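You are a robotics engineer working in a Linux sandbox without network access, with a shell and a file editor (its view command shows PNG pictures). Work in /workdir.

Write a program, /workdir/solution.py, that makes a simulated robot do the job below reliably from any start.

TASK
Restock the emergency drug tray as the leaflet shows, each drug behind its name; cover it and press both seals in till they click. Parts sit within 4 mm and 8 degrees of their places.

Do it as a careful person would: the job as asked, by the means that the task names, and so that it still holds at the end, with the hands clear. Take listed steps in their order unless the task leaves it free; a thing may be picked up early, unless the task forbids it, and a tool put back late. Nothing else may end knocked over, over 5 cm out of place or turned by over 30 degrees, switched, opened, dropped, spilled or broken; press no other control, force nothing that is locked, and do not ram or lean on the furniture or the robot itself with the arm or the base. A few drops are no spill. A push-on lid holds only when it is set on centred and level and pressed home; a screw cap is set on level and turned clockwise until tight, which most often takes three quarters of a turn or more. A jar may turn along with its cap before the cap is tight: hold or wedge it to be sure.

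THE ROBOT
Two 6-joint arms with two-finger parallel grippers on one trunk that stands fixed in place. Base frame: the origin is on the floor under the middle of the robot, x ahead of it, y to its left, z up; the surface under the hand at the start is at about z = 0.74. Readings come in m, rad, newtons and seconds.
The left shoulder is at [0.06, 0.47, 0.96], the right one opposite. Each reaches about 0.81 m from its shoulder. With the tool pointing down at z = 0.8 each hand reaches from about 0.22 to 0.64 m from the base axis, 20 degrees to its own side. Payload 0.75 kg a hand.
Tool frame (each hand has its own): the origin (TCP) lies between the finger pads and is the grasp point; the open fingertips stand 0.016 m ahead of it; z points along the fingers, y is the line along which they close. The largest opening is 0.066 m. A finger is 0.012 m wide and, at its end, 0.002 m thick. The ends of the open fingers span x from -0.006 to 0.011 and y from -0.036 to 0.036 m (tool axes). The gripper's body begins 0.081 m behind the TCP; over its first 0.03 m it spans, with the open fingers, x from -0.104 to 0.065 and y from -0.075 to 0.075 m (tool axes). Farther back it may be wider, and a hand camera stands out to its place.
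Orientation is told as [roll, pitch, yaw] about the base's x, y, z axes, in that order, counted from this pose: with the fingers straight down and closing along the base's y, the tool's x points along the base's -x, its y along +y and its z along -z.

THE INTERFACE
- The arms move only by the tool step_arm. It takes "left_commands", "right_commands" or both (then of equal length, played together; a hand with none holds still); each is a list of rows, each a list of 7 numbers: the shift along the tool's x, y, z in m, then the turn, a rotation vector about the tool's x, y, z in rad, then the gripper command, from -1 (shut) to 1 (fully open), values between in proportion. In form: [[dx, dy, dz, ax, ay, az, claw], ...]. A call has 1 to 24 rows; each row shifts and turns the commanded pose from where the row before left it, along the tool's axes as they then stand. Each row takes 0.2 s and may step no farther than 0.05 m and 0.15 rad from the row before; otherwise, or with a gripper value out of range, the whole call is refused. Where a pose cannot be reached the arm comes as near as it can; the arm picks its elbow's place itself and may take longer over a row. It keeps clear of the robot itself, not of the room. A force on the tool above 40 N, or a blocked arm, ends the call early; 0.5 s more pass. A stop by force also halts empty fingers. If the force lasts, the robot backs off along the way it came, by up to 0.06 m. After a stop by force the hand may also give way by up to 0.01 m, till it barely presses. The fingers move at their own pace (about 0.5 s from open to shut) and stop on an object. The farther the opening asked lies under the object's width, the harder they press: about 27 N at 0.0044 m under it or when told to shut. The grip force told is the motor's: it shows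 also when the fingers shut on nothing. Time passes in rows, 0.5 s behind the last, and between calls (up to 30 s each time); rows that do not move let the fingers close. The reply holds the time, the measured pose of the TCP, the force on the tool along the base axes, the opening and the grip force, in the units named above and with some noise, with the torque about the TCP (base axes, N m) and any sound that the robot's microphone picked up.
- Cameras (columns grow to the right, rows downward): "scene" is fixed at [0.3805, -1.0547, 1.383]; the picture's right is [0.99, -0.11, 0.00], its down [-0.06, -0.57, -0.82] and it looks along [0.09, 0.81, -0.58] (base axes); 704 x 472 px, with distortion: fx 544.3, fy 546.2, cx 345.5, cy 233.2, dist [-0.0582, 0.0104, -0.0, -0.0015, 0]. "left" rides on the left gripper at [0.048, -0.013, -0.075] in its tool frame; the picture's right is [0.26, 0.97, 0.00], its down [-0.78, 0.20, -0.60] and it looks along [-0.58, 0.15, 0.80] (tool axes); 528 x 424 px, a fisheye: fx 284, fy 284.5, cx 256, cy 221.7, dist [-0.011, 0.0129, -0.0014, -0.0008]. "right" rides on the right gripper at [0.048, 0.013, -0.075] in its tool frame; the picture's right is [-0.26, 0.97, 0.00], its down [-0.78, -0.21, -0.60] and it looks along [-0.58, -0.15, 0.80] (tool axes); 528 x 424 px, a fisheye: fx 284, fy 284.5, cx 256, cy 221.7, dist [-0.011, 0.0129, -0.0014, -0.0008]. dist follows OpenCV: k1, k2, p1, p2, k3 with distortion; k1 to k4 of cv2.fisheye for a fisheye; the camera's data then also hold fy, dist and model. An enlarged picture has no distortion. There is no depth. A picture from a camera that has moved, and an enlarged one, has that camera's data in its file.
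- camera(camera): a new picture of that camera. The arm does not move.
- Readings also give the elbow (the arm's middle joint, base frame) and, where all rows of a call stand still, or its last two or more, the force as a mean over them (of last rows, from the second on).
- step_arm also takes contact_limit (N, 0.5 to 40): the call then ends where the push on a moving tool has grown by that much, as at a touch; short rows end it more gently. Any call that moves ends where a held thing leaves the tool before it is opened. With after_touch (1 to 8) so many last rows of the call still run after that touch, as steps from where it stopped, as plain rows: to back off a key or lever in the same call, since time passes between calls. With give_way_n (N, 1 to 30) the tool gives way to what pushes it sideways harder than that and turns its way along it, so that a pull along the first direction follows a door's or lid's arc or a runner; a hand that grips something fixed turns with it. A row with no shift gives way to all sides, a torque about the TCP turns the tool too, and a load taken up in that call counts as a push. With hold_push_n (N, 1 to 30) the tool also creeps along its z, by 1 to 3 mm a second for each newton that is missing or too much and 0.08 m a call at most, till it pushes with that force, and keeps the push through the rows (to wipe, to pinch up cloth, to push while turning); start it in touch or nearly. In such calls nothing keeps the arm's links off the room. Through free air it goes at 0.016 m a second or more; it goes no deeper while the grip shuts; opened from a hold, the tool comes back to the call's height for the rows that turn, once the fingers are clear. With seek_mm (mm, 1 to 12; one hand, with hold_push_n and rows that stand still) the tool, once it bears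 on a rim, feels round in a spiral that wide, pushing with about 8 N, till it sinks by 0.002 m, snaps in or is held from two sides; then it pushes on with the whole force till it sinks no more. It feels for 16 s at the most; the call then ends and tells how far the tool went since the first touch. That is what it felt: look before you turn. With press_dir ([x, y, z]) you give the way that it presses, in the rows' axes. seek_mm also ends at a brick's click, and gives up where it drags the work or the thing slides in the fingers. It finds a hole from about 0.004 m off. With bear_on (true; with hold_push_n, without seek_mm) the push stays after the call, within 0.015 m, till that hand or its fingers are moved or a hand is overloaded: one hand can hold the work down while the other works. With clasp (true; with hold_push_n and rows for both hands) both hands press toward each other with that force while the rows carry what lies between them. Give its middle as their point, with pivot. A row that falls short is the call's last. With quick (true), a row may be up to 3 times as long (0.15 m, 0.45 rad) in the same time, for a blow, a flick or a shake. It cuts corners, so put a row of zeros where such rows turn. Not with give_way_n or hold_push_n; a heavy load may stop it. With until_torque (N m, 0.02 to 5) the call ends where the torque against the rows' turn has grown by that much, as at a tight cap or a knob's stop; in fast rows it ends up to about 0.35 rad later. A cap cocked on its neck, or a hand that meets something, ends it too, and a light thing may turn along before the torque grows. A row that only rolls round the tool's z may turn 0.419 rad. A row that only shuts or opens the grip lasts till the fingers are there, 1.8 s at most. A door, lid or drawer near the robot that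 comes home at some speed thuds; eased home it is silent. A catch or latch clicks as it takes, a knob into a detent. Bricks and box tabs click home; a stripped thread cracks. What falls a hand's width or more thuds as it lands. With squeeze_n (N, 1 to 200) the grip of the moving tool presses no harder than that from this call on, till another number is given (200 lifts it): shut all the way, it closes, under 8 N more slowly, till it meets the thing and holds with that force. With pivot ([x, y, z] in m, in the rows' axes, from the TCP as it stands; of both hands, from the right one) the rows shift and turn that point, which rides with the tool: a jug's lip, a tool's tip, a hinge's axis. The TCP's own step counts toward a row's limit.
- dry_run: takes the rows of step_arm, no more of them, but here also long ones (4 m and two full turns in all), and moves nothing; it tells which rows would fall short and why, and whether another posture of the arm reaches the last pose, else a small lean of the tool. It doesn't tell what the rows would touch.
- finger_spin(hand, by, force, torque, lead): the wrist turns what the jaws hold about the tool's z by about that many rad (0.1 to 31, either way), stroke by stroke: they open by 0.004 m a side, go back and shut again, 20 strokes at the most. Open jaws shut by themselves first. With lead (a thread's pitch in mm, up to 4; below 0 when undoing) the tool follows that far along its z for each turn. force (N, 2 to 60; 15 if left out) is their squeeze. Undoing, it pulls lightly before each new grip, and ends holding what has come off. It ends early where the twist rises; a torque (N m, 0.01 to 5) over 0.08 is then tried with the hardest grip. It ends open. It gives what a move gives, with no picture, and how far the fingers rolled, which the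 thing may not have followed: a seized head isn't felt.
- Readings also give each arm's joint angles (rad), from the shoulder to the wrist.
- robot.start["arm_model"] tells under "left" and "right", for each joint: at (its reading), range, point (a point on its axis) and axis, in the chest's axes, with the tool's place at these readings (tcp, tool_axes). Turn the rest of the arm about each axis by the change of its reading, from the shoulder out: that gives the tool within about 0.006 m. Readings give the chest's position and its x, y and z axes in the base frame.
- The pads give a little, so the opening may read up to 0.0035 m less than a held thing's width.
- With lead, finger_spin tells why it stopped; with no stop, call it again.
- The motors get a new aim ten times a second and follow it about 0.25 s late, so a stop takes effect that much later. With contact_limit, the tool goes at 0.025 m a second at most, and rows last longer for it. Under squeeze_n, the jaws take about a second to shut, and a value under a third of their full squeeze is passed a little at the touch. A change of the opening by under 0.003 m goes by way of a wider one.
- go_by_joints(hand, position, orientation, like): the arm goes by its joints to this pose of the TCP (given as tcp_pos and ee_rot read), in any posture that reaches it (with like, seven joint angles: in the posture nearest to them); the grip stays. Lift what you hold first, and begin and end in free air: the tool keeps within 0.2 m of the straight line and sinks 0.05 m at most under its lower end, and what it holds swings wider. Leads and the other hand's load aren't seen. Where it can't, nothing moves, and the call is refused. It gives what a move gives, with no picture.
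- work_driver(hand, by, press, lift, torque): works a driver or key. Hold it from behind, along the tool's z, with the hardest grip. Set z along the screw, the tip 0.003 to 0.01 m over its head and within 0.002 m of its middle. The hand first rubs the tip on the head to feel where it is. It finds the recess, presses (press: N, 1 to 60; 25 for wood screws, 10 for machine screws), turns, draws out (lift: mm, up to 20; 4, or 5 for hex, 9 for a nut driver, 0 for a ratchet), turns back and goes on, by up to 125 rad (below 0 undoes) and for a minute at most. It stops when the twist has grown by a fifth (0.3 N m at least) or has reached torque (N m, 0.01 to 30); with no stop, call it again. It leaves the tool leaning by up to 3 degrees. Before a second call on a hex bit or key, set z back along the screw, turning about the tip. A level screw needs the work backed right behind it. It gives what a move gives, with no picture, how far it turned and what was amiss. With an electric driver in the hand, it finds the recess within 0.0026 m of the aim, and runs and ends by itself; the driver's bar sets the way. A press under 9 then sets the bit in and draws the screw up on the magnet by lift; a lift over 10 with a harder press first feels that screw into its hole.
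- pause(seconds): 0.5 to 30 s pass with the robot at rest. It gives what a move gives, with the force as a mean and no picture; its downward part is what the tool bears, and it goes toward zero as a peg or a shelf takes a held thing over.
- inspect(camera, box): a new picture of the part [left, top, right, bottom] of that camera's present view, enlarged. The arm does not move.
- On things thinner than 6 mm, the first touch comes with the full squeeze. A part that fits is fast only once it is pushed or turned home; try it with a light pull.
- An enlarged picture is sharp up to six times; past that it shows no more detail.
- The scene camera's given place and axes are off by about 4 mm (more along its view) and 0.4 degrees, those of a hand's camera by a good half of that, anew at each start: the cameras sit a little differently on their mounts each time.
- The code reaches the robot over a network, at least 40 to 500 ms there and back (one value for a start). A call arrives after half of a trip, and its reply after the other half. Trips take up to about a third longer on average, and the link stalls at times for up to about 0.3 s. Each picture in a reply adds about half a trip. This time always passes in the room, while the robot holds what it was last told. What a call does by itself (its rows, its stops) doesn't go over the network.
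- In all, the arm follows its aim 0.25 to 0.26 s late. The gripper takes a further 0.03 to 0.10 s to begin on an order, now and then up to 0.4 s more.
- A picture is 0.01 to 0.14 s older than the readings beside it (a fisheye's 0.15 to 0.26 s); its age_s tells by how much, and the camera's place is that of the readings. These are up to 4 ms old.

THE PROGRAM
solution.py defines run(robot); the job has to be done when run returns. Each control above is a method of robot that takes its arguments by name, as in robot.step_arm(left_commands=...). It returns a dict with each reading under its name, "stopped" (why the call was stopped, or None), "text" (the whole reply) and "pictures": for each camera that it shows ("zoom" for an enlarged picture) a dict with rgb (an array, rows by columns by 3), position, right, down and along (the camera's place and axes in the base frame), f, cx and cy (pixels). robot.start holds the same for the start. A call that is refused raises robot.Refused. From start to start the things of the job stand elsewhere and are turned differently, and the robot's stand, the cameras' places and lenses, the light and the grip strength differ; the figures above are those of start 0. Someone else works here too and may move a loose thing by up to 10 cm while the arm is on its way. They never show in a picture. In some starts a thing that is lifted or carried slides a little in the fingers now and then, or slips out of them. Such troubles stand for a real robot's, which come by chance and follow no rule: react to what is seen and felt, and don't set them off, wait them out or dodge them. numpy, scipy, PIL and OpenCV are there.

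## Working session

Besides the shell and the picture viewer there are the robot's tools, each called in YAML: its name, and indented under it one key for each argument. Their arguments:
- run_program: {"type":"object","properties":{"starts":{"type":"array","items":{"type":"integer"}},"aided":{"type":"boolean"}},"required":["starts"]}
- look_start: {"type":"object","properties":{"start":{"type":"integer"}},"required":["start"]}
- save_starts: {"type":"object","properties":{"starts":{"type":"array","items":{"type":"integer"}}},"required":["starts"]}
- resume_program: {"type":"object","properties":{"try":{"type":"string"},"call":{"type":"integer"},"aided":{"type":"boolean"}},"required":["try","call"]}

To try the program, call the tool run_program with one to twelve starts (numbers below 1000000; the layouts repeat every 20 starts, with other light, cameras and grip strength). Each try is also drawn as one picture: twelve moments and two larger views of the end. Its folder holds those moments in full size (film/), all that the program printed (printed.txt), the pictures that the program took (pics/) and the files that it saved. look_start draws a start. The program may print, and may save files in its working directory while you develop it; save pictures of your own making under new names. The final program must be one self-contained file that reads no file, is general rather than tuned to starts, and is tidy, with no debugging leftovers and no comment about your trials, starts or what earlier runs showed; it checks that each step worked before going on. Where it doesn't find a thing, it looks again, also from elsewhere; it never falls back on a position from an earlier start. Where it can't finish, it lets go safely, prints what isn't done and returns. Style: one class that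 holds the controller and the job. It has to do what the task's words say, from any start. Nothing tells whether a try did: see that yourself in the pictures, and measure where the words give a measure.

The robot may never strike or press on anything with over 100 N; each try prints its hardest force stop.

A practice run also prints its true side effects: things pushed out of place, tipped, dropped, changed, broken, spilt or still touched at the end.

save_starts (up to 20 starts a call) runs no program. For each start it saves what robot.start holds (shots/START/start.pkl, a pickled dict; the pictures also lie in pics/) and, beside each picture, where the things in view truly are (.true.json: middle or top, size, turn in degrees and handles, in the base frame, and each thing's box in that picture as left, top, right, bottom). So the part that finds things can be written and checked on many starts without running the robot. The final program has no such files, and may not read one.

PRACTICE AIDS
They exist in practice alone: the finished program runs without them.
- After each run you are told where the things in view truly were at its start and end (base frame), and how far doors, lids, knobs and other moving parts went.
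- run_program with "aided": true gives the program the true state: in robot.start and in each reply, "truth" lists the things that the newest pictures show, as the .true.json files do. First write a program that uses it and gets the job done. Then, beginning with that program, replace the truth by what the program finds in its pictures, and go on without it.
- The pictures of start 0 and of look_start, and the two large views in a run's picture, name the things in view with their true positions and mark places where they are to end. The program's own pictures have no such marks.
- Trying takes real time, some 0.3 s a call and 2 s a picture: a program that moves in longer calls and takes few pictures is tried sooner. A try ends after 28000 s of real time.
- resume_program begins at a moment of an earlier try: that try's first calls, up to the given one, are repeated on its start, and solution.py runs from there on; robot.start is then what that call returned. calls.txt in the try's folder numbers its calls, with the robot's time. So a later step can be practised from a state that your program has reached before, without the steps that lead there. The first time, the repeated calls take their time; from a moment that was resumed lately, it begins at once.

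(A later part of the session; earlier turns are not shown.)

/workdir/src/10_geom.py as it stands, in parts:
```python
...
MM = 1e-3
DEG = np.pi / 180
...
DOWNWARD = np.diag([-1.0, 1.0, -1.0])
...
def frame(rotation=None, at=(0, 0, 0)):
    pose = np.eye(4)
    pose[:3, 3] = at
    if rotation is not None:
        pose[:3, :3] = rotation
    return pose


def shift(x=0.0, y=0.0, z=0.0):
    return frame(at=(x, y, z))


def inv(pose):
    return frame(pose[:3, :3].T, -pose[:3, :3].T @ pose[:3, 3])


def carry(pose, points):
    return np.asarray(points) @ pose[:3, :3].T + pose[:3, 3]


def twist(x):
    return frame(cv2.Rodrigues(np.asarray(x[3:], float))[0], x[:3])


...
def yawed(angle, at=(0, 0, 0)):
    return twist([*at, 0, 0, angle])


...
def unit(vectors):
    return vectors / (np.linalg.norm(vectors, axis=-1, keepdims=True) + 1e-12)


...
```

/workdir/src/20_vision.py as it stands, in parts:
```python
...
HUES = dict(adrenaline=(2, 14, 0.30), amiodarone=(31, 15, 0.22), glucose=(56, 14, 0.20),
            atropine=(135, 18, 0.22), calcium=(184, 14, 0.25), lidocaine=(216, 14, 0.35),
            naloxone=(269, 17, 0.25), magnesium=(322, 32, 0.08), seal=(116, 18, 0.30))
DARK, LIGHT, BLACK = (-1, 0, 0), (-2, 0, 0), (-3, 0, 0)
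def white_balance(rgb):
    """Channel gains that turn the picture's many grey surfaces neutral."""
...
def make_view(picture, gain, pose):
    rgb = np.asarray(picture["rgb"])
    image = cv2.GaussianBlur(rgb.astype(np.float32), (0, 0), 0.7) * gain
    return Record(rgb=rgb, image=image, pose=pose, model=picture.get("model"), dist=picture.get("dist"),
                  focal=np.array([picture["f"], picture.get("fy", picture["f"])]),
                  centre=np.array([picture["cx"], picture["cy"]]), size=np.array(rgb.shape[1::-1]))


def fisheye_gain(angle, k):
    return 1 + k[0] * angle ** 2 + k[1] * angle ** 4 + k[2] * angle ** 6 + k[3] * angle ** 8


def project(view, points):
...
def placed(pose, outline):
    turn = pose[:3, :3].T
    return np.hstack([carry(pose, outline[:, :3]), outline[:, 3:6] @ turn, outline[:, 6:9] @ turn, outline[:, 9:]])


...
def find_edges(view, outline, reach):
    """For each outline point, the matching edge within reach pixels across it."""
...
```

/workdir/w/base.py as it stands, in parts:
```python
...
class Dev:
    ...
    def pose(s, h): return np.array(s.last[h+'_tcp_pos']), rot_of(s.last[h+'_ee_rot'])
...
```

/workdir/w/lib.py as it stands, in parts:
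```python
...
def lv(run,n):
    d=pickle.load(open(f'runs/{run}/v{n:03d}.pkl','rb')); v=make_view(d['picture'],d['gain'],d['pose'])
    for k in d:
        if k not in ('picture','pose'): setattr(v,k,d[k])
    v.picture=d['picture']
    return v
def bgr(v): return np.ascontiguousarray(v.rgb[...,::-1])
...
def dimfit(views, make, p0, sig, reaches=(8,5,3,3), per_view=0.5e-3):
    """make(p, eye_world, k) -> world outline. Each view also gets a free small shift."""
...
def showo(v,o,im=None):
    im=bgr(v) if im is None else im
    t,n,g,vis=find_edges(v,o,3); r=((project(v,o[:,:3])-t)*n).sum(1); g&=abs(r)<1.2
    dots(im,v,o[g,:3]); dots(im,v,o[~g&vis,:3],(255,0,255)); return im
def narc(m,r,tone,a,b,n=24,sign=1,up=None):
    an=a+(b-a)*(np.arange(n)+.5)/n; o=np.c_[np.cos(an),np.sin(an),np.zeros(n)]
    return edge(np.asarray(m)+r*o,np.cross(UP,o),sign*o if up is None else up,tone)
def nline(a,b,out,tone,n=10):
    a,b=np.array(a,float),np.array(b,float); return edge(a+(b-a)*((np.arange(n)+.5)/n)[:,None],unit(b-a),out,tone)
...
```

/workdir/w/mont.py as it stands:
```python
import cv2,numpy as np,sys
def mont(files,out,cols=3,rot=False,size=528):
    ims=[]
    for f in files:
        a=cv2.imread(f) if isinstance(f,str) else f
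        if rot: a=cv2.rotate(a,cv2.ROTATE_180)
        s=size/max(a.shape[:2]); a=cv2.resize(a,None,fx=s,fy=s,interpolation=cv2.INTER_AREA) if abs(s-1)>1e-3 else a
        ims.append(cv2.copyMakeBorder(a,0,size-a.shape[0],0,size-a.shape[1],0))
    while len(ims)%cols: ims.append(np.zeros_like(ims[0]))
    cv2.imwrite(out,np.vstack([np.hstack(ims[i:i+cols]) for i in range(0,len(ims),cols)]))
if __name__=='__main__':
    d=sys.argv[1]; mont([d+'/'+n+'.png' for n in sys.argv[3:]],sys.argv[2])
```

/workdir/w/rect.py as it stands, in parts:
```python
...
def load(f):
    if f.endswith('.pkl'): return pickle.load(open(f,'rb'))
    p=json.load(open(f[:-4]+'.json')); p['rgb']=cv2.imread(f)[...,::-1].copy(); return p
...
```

View /workdir/w/a.png

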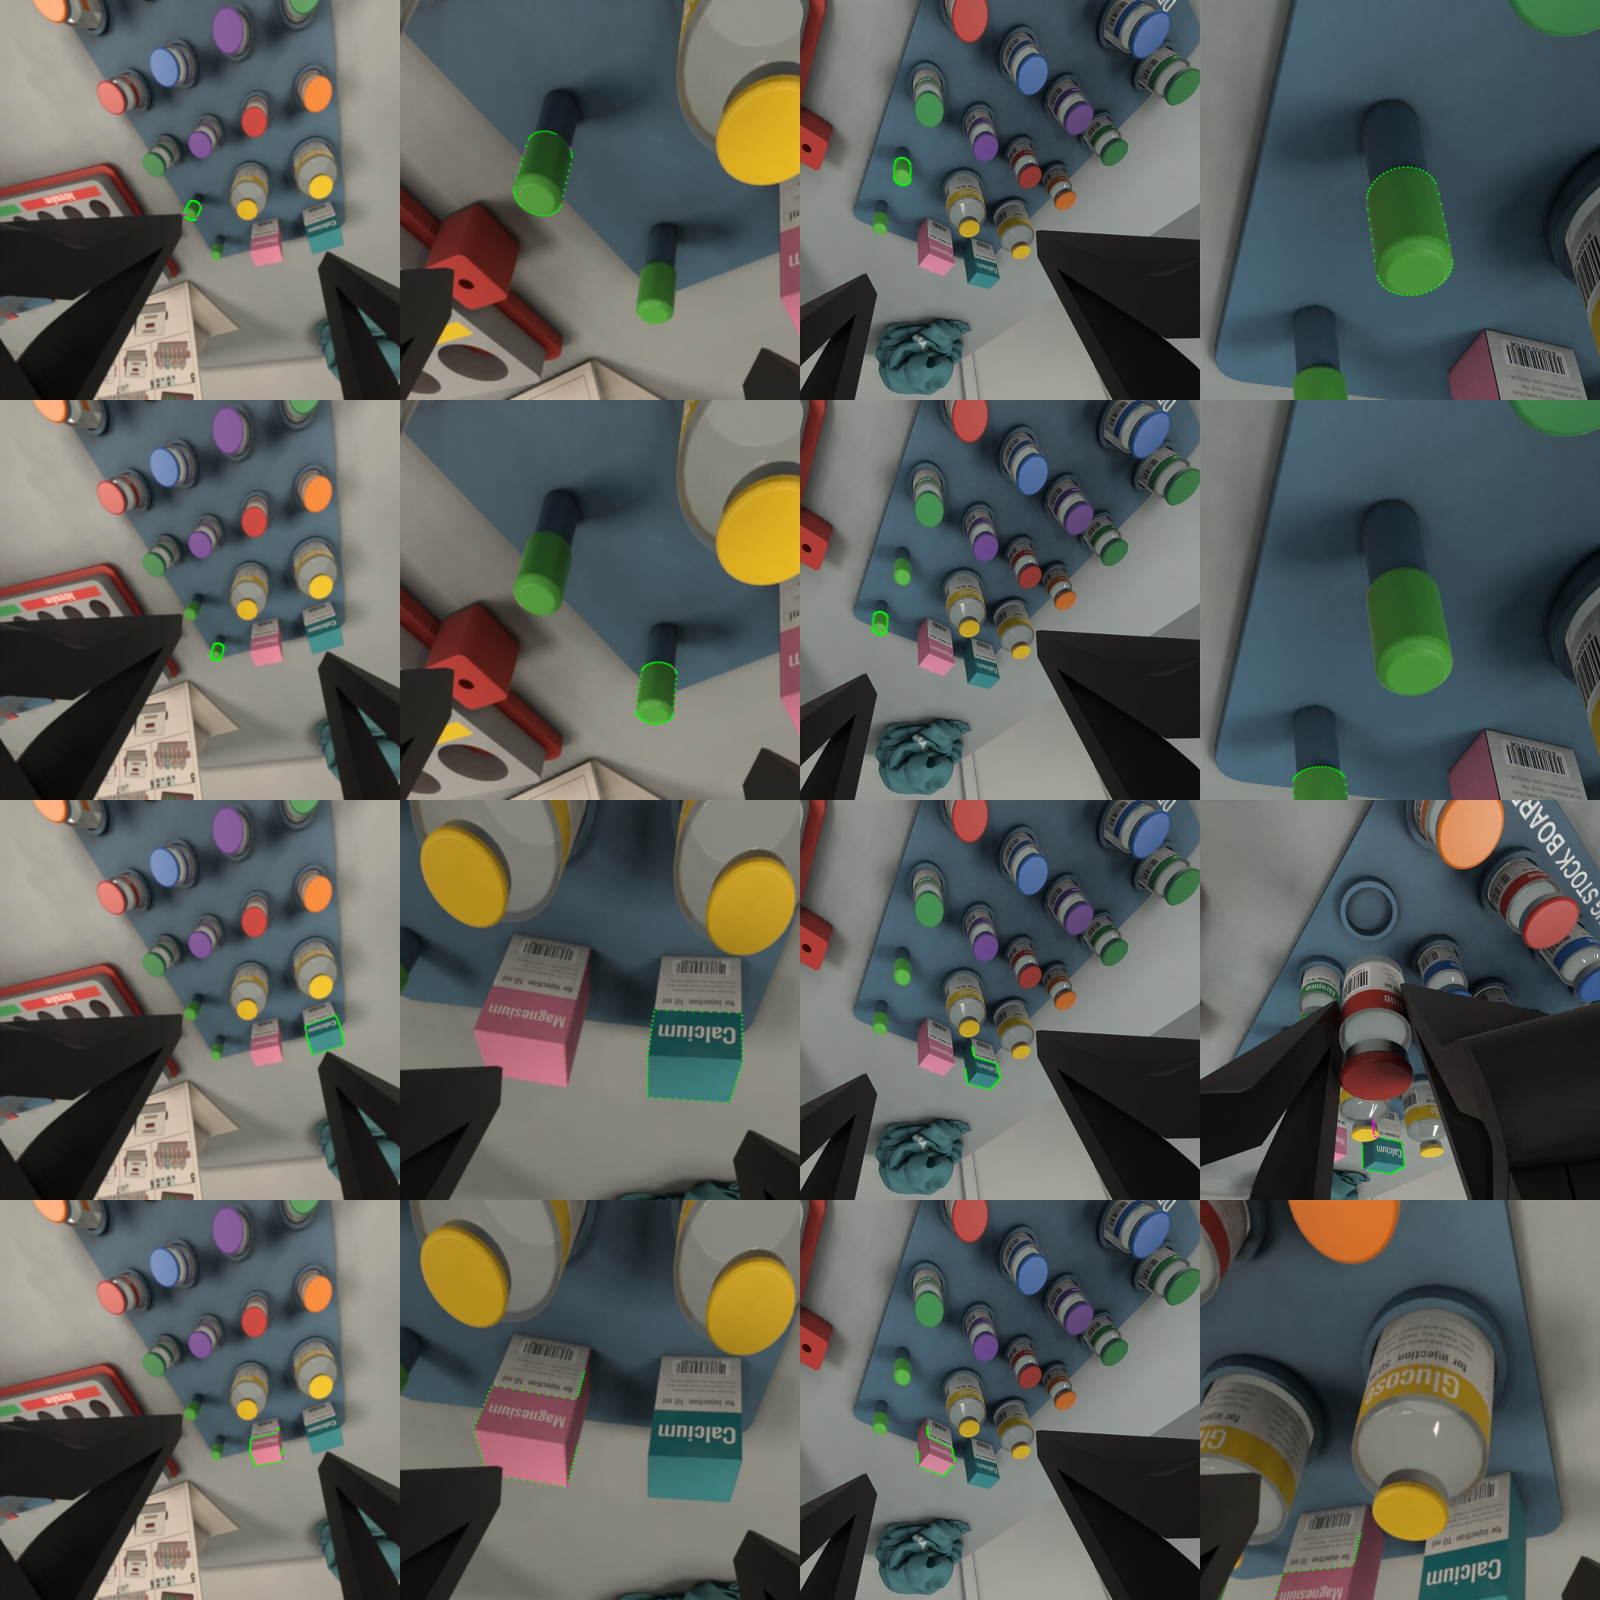

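```bash
cd /workdir && cat >> w/lib.py <<'E'
def ray(v,px):
    f=(np.array(px,float)-v.centre)/v.focal
    if v.model=='fisheye':
        r=np.linalg.norm(f); a=r
        for _ in range(10): a=r/fisheye_gain(a,v.dist)
        d=np.r_[f/r*np.sin(a),np.cos(a)]
    else: d=unit(np.r_[f,1])
    return v.pose[:3,:3]@d
def tri(*vp):
    A=np.zeros((3,3)); b=np.zeros(3)
    for v,p in vp:
        d=ray(v,p); M=np.eye(3)-np.outer(d,d); A+=M; b+=M@v.pose[:3,3]
    X=np.linalg.solve(A,b); return X,[np.linalg.norm(project(v,X)-p).round(1) for v,p in vp]
def onz(v,p,z):
    d=ray(v,p); return v.pose[:3,3]+d*(z-v.pose[2,3])/d[2]
E
cat > w/m4.py <<'E'
exec(open('w/lib.py').read())
a,b=lv('006_start0',14),lv('006_start0',15)
for n,p,q in [('A1',(260,189),(148,232)),('A2',(284,182),(148,232)),('A1b',(260,189),(143,249)),('A3',(316,297),(247,262)),('A4',(297,301),(239,281)),('B1',(388,143),(175,116)),('B2',(415,136),(185,76)),('lug',(304,40),(68,122)),('lug2',(360,326),(317,236)),('h',(333,191),(178,207)),('h2',(350,279),(257,236))]:
    X,e=tri((a,p),(b,q)); print(n,X*1e3,e)
mont([cv2.resize(bgr(a)[0:360,160:520],None,fx=2.2,fy=2.2,interpolation=cv2.INTER_CUBIC),cv2.resize(bgr(b)[0:400,20:420],None,fx=2,fy=2,interpolation=cv2.INTER_CUBIC)],'w/a.png',2,size=792)
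E
python3 w/m4.py
```

```text
A1 [ 380.69 -656.54  764.22] [np.float64(0.6), np.float64(0.5)]
A2 [ 378.57 -623.95  833.98] [np.float64(0.0), np.float64(0.0)]
A1b [ 378.41 -647.92  826.76] [np.float64(0.0), np.float64(0.0)]
A3 [ 501.48 -622.82  817.16] [np.float64(1.3), np.float64(1.2)]
A4 [ 498.86 -645.42  826.4 ] [np.float64(0.7), np.float64(0.6)]
B1 [ 374.92 -528.77  830.49] [np.float64(0.6), np.float64(0.6)]
B2 [ 375.33 -505.59  829.67] [np.float64(0.5), np.float64(0.6)]
lug [ 284.42 -578.92  770.32] [np.float64(0.8), np.float64(0.7)]
lug2 [ 585.22 -572.1   776.65] [np.float64(0.8), np.float64(0.9)]
h [ 396.1  -583.63  851.6 ] [np.float64(1.4), np.float64(1.3)]
h2 [ 480.69 -581.3   844.88] [np.float64(0.4), np.float64(0.5)]
```

View /workdir/w/a.png

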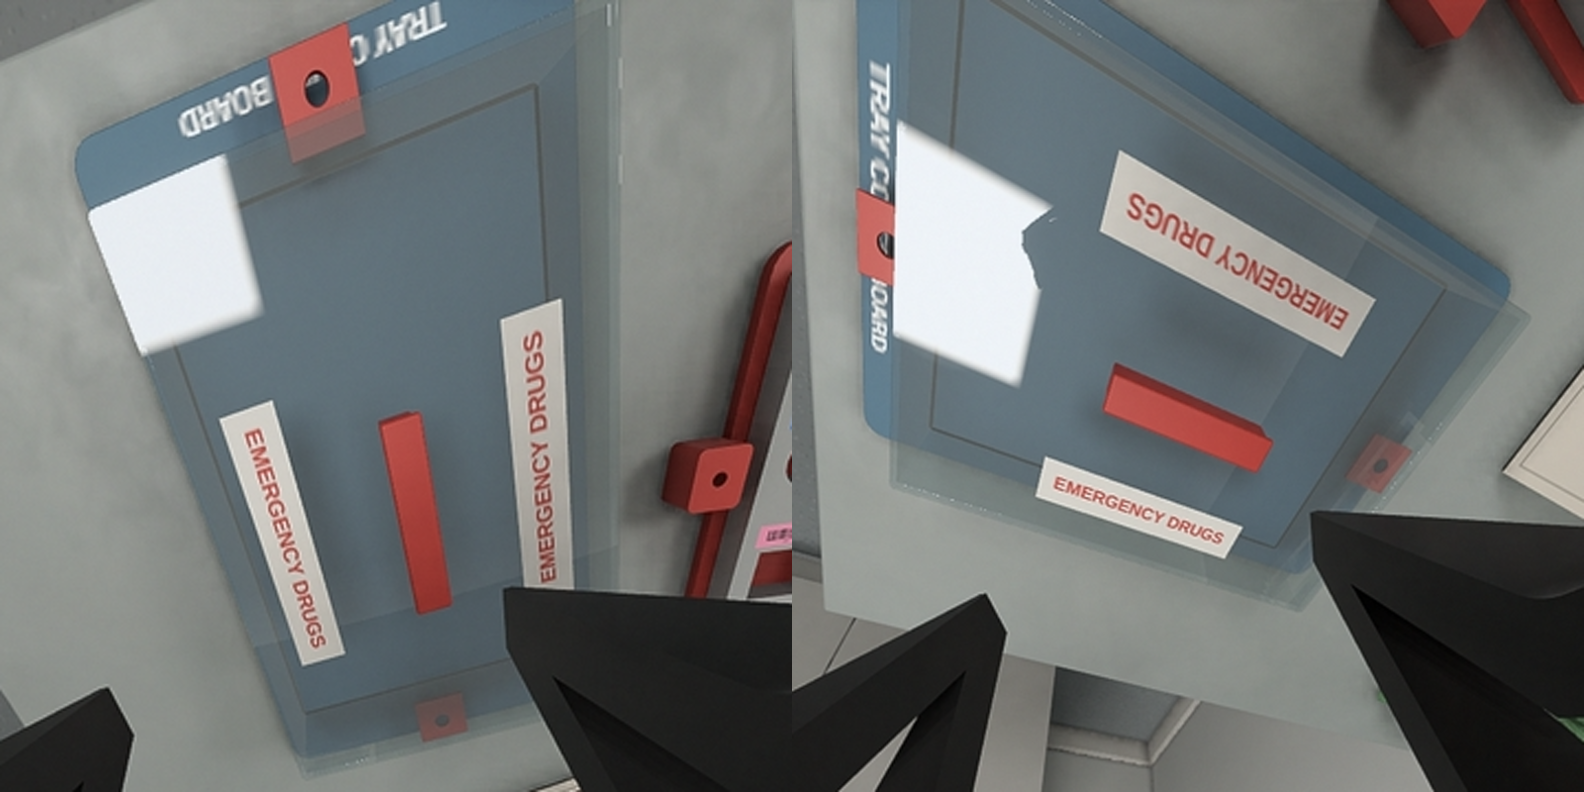

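```bash
cd /workdir && cat > w/m5.py <<'E'
exec(open('w/lib.py').read())
V=[lv('006_start0',n) for n in (14,15)]; T=HUES['adrenaline']; T2=(2,20,.2)
def nrect(m,L,W,T,n=12):
    m=np.array(m,float); o=[]
    for s in (-1,1):
        o+= [nline(m+[-L/2+.001,s*W/2,0],m+[L/2-.001,s*W/2,0],[0,s,0],T,n),nline(m+[s*L/2,-W/2+.001,0],m+[s*L/2,W/2-.001,0],[s,0,0],T,n)]
    return np.vstack(o)
def make(p,eye,k):
    x,y,a,z,L,W,d,hl,hw,hh,lz,lx,lw,lr,le=p; P=yawed(a,[x,y,0]); e=carry(inv(P),eye); o=[]
    for s in (-1,1):
        o.append(nrect([0,s*d,z],L,W,LIGHT))
        zz=z if s*e[1]>hw/2 else z+hh; o.append(nline([-hl/2+.003,s*hw/2,zz],[hl/2-.003,s*hw/2,zz],[0,s,0],T,20))
        zz=z if s*e[0]>hl/2 else z+hh; o.append(nline([s*hl/2,-hw/2+.001,zz],[s*hl/2,hw/2-.001,zz],[s,0,0],T))
        o.append(narc([s*lx,0,lz],lr,T2,0,2*np.pi,20,-1))
        o.append(nline([s*le,-lw/2+.002,lz],[s*le,lw/2-.002,lz],[s,0,0],T2))
        for t in (-1,1): o.append(nline([s*(le-.002),t*lw/2,lz],[s*(le-.025),t*lw/2,lz],[0,t,0],T2))
    return placed(P,np.vstack(o))
p,s,O=dimfit(V,make,[.438,-.5755,.02,.829,.124,.023,.059,.084,.012,.02,.774,.152,.028,.0038,.166],[5e-3,5e-3,.1]+[4e-3]*12,(10,6,4,3,3),per_view=.3e-3)
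for n,a,b in zip('x,y,a,z,L,W,d,hl,hw,hh,lz,lx,lw,lr,le'.split(','),p,s): print(n,round(a*1e3,2),round(b*1e3,2))
ims=[showo(v,o) for v,o in zip(V,O)]
a,b=V
f=lambda p:np.array(p)/2.2+[160,0]; g=lambda p:(np.array(p)-[792,0])/2+[20,0]
P=inv(yawed(p[2],[p[0],p[1],0]))
print('top corner',carry(P,onz(a,f((90,214)),p[3]))*1e3,carry(P,onz(a,f((303,777)),p[3]))*1e3,carry(P,onz(b,g((1529,316)),p[3]))*1e3,carry(P,onz(b,g((1303,610)),p[3]))*1e3,carry(P,onz(b,g((891,487)),p[3]))*1e3)
print('rim',carry(P,onz(a,f((537,85)),.746))*1e3,carry(P,onz(a,f((306,714)),.746))*1e3,carry(P,onz(b,g((1445,288)),.746))*1e3,carry(P,onz(b,g((932,429)),.746))*1e3)
mont([cv2.resize(ims[0][0:360,160:520],None,fx=2.2,fy=2.2,interpolation=cv2.INTER_CUBIC),cv2.resize(ims[1][0:400,20:420],None,fx=2,fy=2,interpolation=cv2.INTER_CUBIC)],'w/a.png',2,size=600)
E
python3 w/m5.py
```

```text
n 490 in 462 rms 0.28
x 436.43 0.39
y -575.4 0.23
a 26.79 0.34
z 828.86 1.03
L 119.5 0.45
W 23.99 0.13
d 59.75 0.22
hl 78.79 0.34
hw 13.9 0.17
hh 25.9 0.36
lz 773.94 1.22
lx 151.19 0.56
lw 31.62 0.18
lr 4.82 0.07
le 164.53 0.6
top corner [-131.86  -92.27  828.86] [131.82 -93.15 828.86] [127.01  92.77 828.86] [127.17 -88.   828.86] [-133.25  -90.49  828.86]
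rim [-131.63   93.62  746.  ] [135.39 -92.08 746.  ] [128.82  90.58 746.  ] [-132.71  -91.81  746.  ]
```

View /workdir/w/a.png

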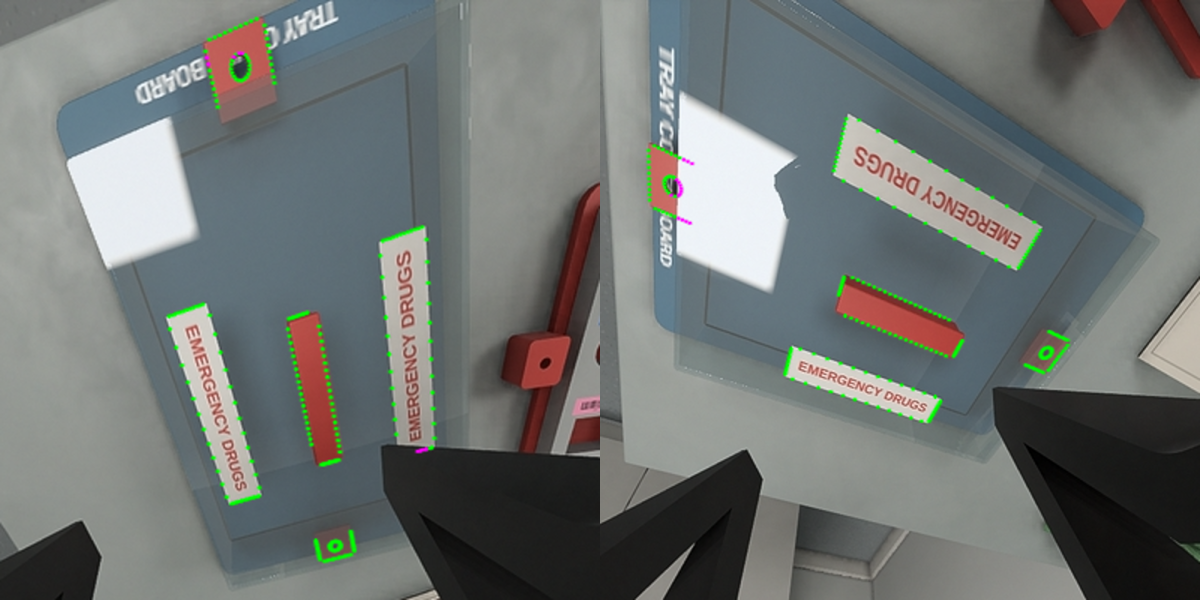

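```bash
cd /workdir
cat > w/m6.py <<'E'
exec(open('w/lib.py').read())
ims=[]
for n in (15,20,26):
    v=lv('006_start0',n); im=(255*(bgr(v)/255.)**0.55).astype(np.uint8); print(v.opening, v.focal, carry(inv(v.tool),v.pose[:3,3])*1e3)
    ims.append(cv2.resize(im,None,fx=1.5,fy=1.5,interpolation=cv2.INTER_CUBIC)[250:])
v=lv('006_start0',23); im=(255*(bgr(v)/255.)**0.55).astype(np.uint8); ims.append(cv2.resize(im,None,fx=1.5,fy=1.5,interpolation=cv2.INTER_CUBIC)[94:])
cv2.imwrite('w/a.png',np.vstack([np.hstack(ims[:2]),np.hstack(ims[2:])]))
E
python3 w/m6.py
```

```text
0.0661 [246.3 246.3] [ 48.26  12.4  -75.17]
0.0439 [493.9 493.9] [ 48.26  12.4  -75.17]
0.0227 [341.6 341.6] [ 48.26  12.4  -75.17]
```

View /workdir/w/a.png

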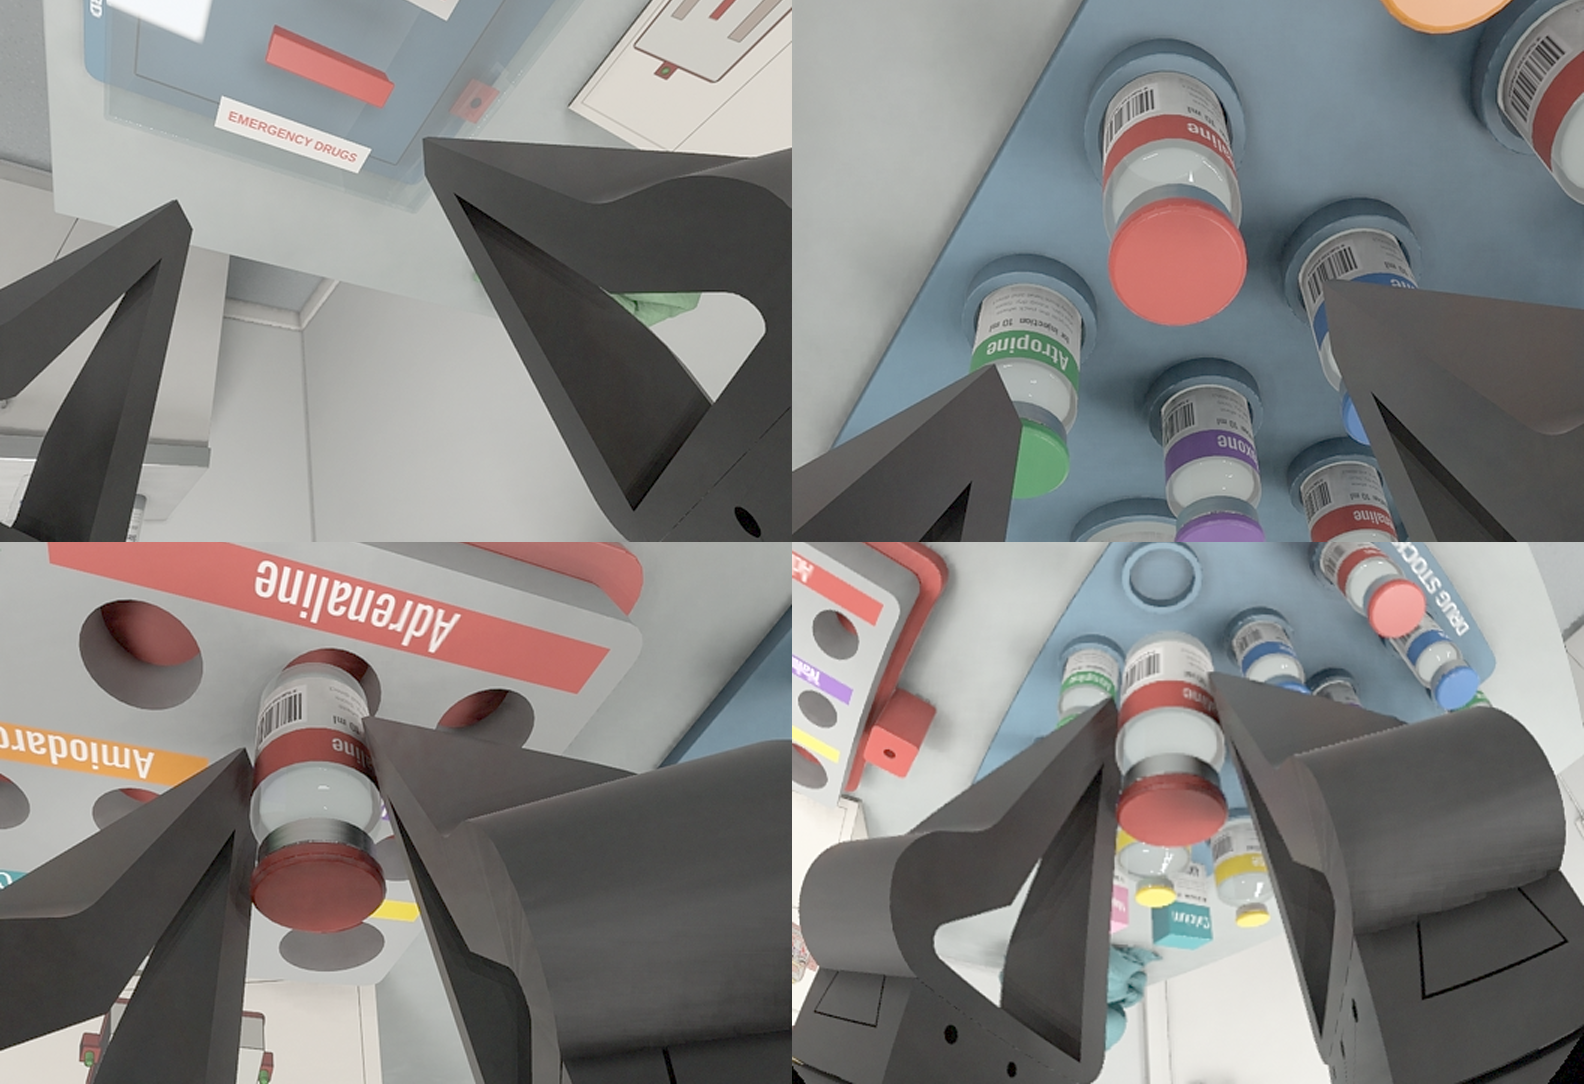

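```bash
cd /workdir && cat > w/m7.py <<'E'
exec(open('w/lib.py').read())
def tv(n,s):
    v=lv('006_start0',n); v.pose=shift(y=-s*v.opening/2)@inv(v.tool)@v.pose; return v
def ony(v,p,y=0):
    d=ray(v,p); return v.pose[:3,3]+d*(y-v.pose[1,3])/d[1]
f=lambda p,i:(np.array(p)-[792*(i%2),542*(i//2)]+[0,250 if i<3 else 94])/1.5
a,b,c,d=[tv(n,-1) for n in (15,20,26,23)]
print('L tip far',ony(a,f((191,229),0))*1e3,ony(b,f((1021,422),1))*1e3, 'near',ony(a,f((177,201),0))*1e3,ony(b,f((1000,365),1))*1e3)
print('L far edge',ony(a,f((144,540),0))*1e3,ony(b,f((1006,540),1))*1e3,ony(c,f((240,1080),2))*1e3,ony(d,f((1105,1050),3))*1e3)
print('L bend',tri((c,f((80,915),2)),(d,f((985,833),3))))
a,b,c,d=[tv(n,1) for n in (15,20,26,23)]
print('R tip near',ony(a,f((424,138),0))*1e3,tri((a,f((424,138),0)),(b,f((1325,281),1)),(c,f((364,717),2)))[0]*1e3,'far',ony(a,f((424,175),0))*1e3)
print('R far edge',ony(a,f((600,500),0))*1e3)
print('R bend',tri((a,f((598,203),0)),(b,f((1555,434),1)),(c,f((450,831),2)))[0]*1e3)
print('R root',tri((a,f((740,295),0)),(c,f((520,980),2)))[0]*1e3)
E
python3 w/m7.py; find / -iname "*aloha*" -o -iname "*vx300*" 2>/dev/null | grep -v ^/proc | head -3 >/dev/null
```

```text
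L tip far [ 3.01 -0.   11.57] [ 3.43  0.   11.45] near [11.77  0.   12.08] [11.41  0.   13.09]
L far edge [-16.98   0.   -54.06] [-0.93  0.   -8.36] [ -4.23   0.   -43.33] [ -4.71   0.   -57.85]
L bend (array([ 0.05,  0.02, -0.08]), [np.float64(167.2), np.float64(150.1)])
R tip near [ 9.23  0.   18.91] [10.82 -0.79 15.3 ] far [-3.02  0.   22.52]
R far edge [ -7.85   0.   -57.53]
R bend [ 21.11   5.34 -38.99]
R root [ 21.05   6.35 -54.56]
```

```bash
cd /workdir && cat >> w/lib.py <<'E'
def start_view(s,side):
    st=pickle.load(open(f'shots/{s}/start.pkl','rb')); pic=st['pictures'][side]
    T=frame(Rotation.from_euler('xyz',st[side+'_ee_rot']).as_matrix()@DOWNWARD,st[side+'_tcp_pos'])
    P=frame(Rotation.from_matrix(np.array([pic['right'],pic['down'],pic['along']]).T).as_matrix(),pic['position'])
    v=make_view(pic,white_balance(pic['rgb']),P); v.tool=T; v.opening=st[side+'_opening']; return v
E
cat > w/m8.py <<'E'
exec(open('w/lib.py').read())
groups=[[lv('006_start0',n) for n in (14,15,20,21,24,26)]]+[[start_view(s,side)] for s in range(20) for side in ('left','right')]
for g in groups:
    for v in g: v.pose=inv(v.tool)@v.pose
names='xf xn yi t kf kn ko'.split(); p0=np.array([-1,11,0,2,.12,.2,.3])*[MM,MM,MM,MM,1,1,1]; sig=np.array([3e-3,3e-3,1e-3,1e-3,.1,.1,.1])
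def make(p,v):
    xf,xn,yi,t,kf,kn,ko=p; o=[]; zt=.016; y=v.opening/2+yi
    for s in (-1,1):
        far=lambda L:[xf-kf*L,s*y,zt-L]; near=lambda L:[xn+kn*L,s*(y+t+ko*L),zt-L]
        if v.opening>.04: o.append(nline(far(.002),far(.06),[-1,-s,0],BLACK,20)); o.append(nline([xf+.001,s*y,zt],[xn-.001,s*y,zt],[0,-s,1],BLACK,8))
        o.append(nline(near(.002),near(.04),[1,s,0],BLACK,20))
    return np.vstack(o)
x=np.zeros(7+6*len(groups)); sg=np.array([2.5e-3]*3+[.25*DEG]*3)
def mv(x,k): return frame(at=[.048,0,-.075])@twist(x[7+6*k:13+6*k]*sg)@frame(at=[-.048,0,.075])
for reach in (25,16,10,6,4,3):
    F=[(k,v,*find_edges(v,placed(mv(x,k),make(p0+x[:7]*sig,v)),reach)) for k,g in enumerate(groups) for v in g]
    def one(x,f):
        k,v,t,n,g,vis=f; return ((project(v,carry(mv(x,k),make(p0+x[:7]*sig,v)[:,:3]))-t)*n).sum(1)[g]
    for it in range(4):
        H=np.eye(len(x)); b=x.copy(); R=[]
        for f in F:
            r=one(x,f); R.append(r); idx=list(range(7))+list(range(7+6*f[0],13+6*f[0])); J=[]
            for i in idx:
                y=x.copy(); y[i]+=1e-3; J.append((one(y,f)-r)/1e-3)
            J=np.array(J).T; w=1/(1+(r/max(.7,reach/4))**2)**2/.25
            H[np.ix_(idx,idx)]+=J.T@(w[:,None]*J); b[idx]+=J.T@(w*r)
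        x-=np.linalg.solve(H,b)
    r=np.concatenate(R); print(reach,len(r),(abs(r)<1).mean().round(2),np.median(abs(r)).round(2),(p0+x[:7]*sig)*1e3)
S=x[7:].reshape(-1,6)*sg; print('g0',S[0]*1e3); print('left',S[1::2].mean(0)*1e3,S[1::2].std(0)*1e3); print('right',S[2::2].mean(0)*1e3,S[2::2].std(0)*1e3); print(S[2]*1e3)
mont([showo(v,placed(mv(x,k),make(p0+x[:7]*sig,v))) for k,v,*_ in F[1:3]+F[5:9]],'w/a.png',3,size=480)
E
python3 w/m8.py
```

```text
25 4151 0.91 0.18 [ -2.42   7.86   1.     1.47 167.25 255.03 246.87]
16 4208 0.94 0.15 [ -2.58   7.97   1.06   0.6  166.64 247.65 265.15]
10 4195 0.96 0.13 [ -2.51   8.08   1.03   0.38 167.18 248.76 262.26]
6 4174 0.96 0.12 [ -2.59   8.1    1.09   0.05 167.46 251.87 252.47]
4 4142 0.96 0.12 [ -2.43   8.37   1.01  -0.58 168.37 256.61 236.84]
3 4122 0.95 0.12 [ -1.72   9.38   0.61  -2.53 171.58 255.71 240.71]
g0 [ 2.04  0.46  1.74 26.18  0.09 -5.25]
left [ -0.17  -2.4    2.04 -18.95   0.08   0.82] [1.8  1.16 2.41 3.61 3.41 4.66]
right [-0.02  2.58  1.78 20.84  0.49  0.12] [1.6  1.22 2.24 3.86 4.26 2.35]
[ 1.57  0.94  0.84 24.27  5.84  5.04]
```

View /workdir/w/a.png

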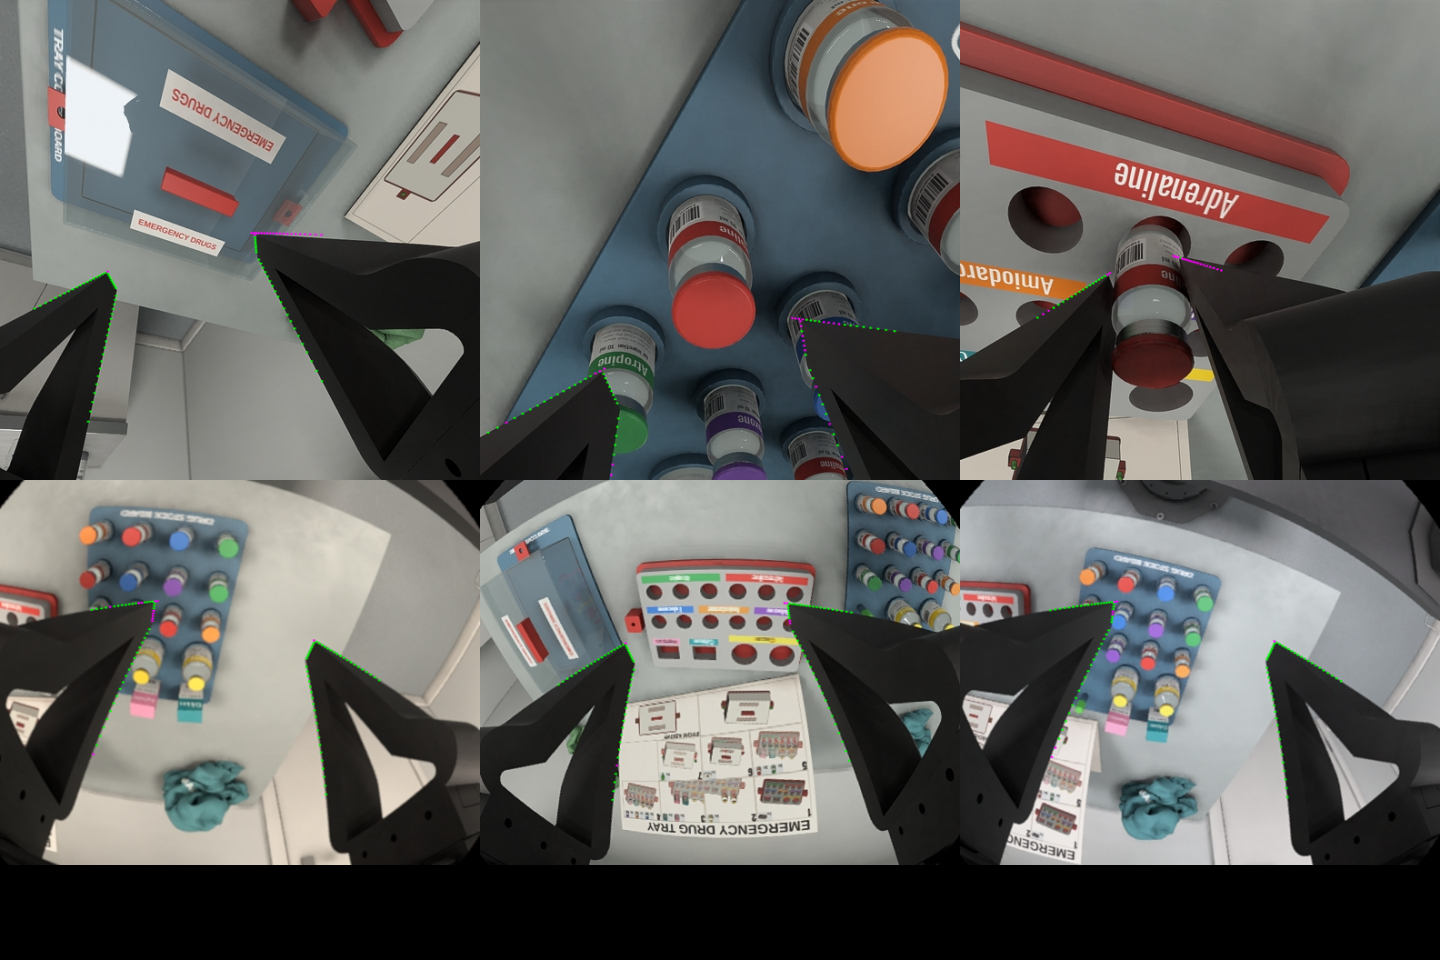

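```bash
cd /workdir && python3 - <<'E'
s=open('w/m8.py').read()
s=s.replace("names='xf xn yi t kf kn ko'.split(); p0=np.array([-1,11,0,2,.12,.2,.3])*[MM,MM,MM,MM,1,1,1]; sig=np.array([3e-3,3e-3,1e-3,1e-3,.1,.1,.1])",
"p0=np.array([-2,9,0,2,.12,.2,.3,0.03,16,0])*[MM,MM,MM,MM,1,1,1,1,MM,MM]; sig=np.array([3e-3,3e-3,1e-3,.5e-3,.1,.1,.1,.1,.5e-3,2e-3])")
s=s.replace("xf,xn,yi,t,kf,kn,ko=p; o=[]; zt=.016;","xf,xn,yi,t,kf,kn,ko,ky,zt,dz=p; o=[];")
s=s.replace("[xf-kf*L,s*y,zt-L]","[xf-kf*L,s*(y+ky*L),zt-L]").replace("[xn-.001,s*y,zt]","[xn-.001,s*y,zt+dz]")
s=s.replace("7+6*","10+6*").replace("13+6*","16+6*").replace("x[:7]","x[:10]").replace("range(7)","range(10)").replace("x[7:]","x[10:]")
open('w/m8.py','w').write(s)
E
python3 w/m8.py
```

```text
25 4191 0.89 0.23 [ -0.38   8.65  -0.48   4.51 326.15 214.33 373.79  92.52  15.     0.77]
16 4191 0.96 0.1 [ -0.91   8.7   -0.05   2.66 354.22 203.9  419.4   96.78  16.04  -0.03]
10 4174 0.97 0.07 [ -1.06   8.71   0.06   2.23 349.09 205.54 414.77  94.05  16.16  -0.04]
6 4148 0.98 0.07 [ -1.1    8.68   0.09   2.23 348.22 206.96 410.79  93.59  16.19  -0.03]
4 4116 0.98 0.07 [ -1.12   8.68   0.1    2.18 347.54 207.23 410.37  93.23  16.2   -0.02]
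3 4104 0.99 0.07 [ -1.12   8.68   0.1    2.18 347.31 207.43 409.91  93.08  16.19  -0.02]
g0 [ 1.74 -1.09 -0.84  2.18  3.46  4.27]
left [-0.12 -0.46  0.25  1.34 -0.33  1.18] [2.06 1.37 2.41 2.36 2.23 5.26]
right [ 0.06  0.71  0.03  1.21  0.22 -0.38] [1.81 1.4  2.25 2.08 3.18 2.57]
[ 1.7  -1.17 -0.9   2.28  5.57  4.58]
```

```bash
cd /workdir
cat > w/m9.py <<'E'
exec(open('w/lib.py').read())
v=lv('006_start0',23); v.pose=shift(-.00174,.0011,.00084)@inv(v.tool)@v.pose
f=lambda p:(np.array(p)-[792,542]+[0,94])/1.5
for p in [(1115,700),(985,833),(950,833),(915,843),(893,870),(893,920),(910,980),(950,1040),(1105,1050)]:
    d=ray(v,f(p)); o=v.pose[:3,3]; n=np.array([0,-1,.093]); t=(v.opening/2+.0001+.093*.0162-n@o)/(n@d); print(p,(o+t*d)*1e3)
for s in range(20):
    T=[t for fn in glob.glob(f'shots/{s}/pics/*.true.json') for t in json.load(open(fn))['things'] if 'tray' in t['name']][0]
    P=yawed(T['yaw']*DEG,T['centre']); l=carry(P,[-.152,0,0]); c=carry(P,[-.138,-.098,0])
    print(s,T['centre'][:2],T['yaw'],'lug',l[:2]*1e3,'dR',round(np.hypot(l[0]-.06,l[1]+.47),3),'dL',round(np.hypot(l[0]-.06,l[1]-.47),3),'corner',c[:2]*1e3)
E
python3 w/m9.py
```

```text
(1115, 700) [  8.1  -11.46  16.11]
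(985, 833) [ 20.6  -16.73 -40.54]
(950, 833) [ 24.87 -17.13 -44.93]
(915, 843) [ 27.84 -17.55 -49.39]
(893, 870) [ 28.29 -17.92 -53.35]
(893, 920) [ 25.57 -18.26 -57.  ]
(910, 980) [ 20.84 -18.58 -60.52]
(950, 1040) [ 13.11 -18.85 -63.35]
(1105, 1050) [-23.17 -17.75 -51.54]
0 [0.503, -0.254] -98.0 lug [ 524.15 -103.48] dR 0.591 dL 0.738 corner [ 425.16 -103.7 ]
1 [0.475, -0.274] -87.0 lug [ 467.04 -122.21] dR 0.535 dL 0.719 corner [ 369.91 -141.32]
2 [0.499, -0.261] -90.0 lug [ 499. -109.] dR 0.568 dL 0.727 corner [ 401. -123.]
3 [0.459, -0.256] -94.0 lug [ 469.6  -104.37] dR 0.549 dL 0.705 corner [ 370.87 -111.5 ]
4 [0.479, -0.244] -88.0 lug [473.7  -92.09] dR 0.56 dL 0.698 corner [ 376.24 -109.5 ]
5 [0.447, -0.264] -76.0 lug [ 410.23 -116.52] dR 0.498 dL 0.683 corner [ 318.53 -153.81]
6 [0.46, -0.252] -90.0 lug [ 460. -100.] dR 0.545 dL 0.696 corner [ 362. -114.]
7 [0.464, -0.252] -88.0 lug [ 458.7  -100.09] dR 0.544 dL 0.696 corner [ 361.24 -117.5 ]
8 [0.452, -0.27] -92.0 lug [ 457.3  -118.09] dR 0.531 dL 0.71 corner [ 358.88 -128.66]
9 [0.453, -0.245] -92.0 lug [458.3  -93.09] dR 0.548 dL 0.69 corner [ 359.88 -103.66]
10 [0.487, -0.281] -88.0 lug [ 481.7  -129.09] dR 0.542 dL 0.733 corner [ 384.24 -146.5 ]
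11 [0.502, -0.246] -89.0 lug [499.35 -94.02] dR 0.578 dL 0.715 corner [ 401.61 -109.73]
12 [0.472, -0.243] -90.0 lug [472. -91.] dR 0.56 dL 0.696 corner [ 374. -105.]
13 [0.463, -0.279] -87.0 lug [ 455.04 -127.21] dR 0.523 dL 0.716 corner [ 357.91 -146.32]
14 [0.503, -0.275] -90.0 lug [ 503. -123.] dR 0.563 dL 0.74 corner [ 405. -137.]
15 [0.442, -0.251] -90.0 lug [442. -99.] dR 0.533 dL 0.685 corner [ 344. -113.]
16 [0.483, -0.24] -87.0 lug [475.04 -88.21] dR 0.564 dL 0.696 corner [ 377.91 -107.32]
17 [0.502, -0.243] -95.0 lug [515.25 -91.58] dR 0.592 dL 0.723 corner [416.4  -96.98]
18 [0.48, -0.244] -91.0 lug [482.65 -92.02] dR 0.567 dL 0.703 corner [ 384.42 -104.31]
19 [0.467, -0.269] -89.0 lug [ 464.35 -117.02] dR 0.537 dL 0.713 corner [ 366.61 -132.73]
```

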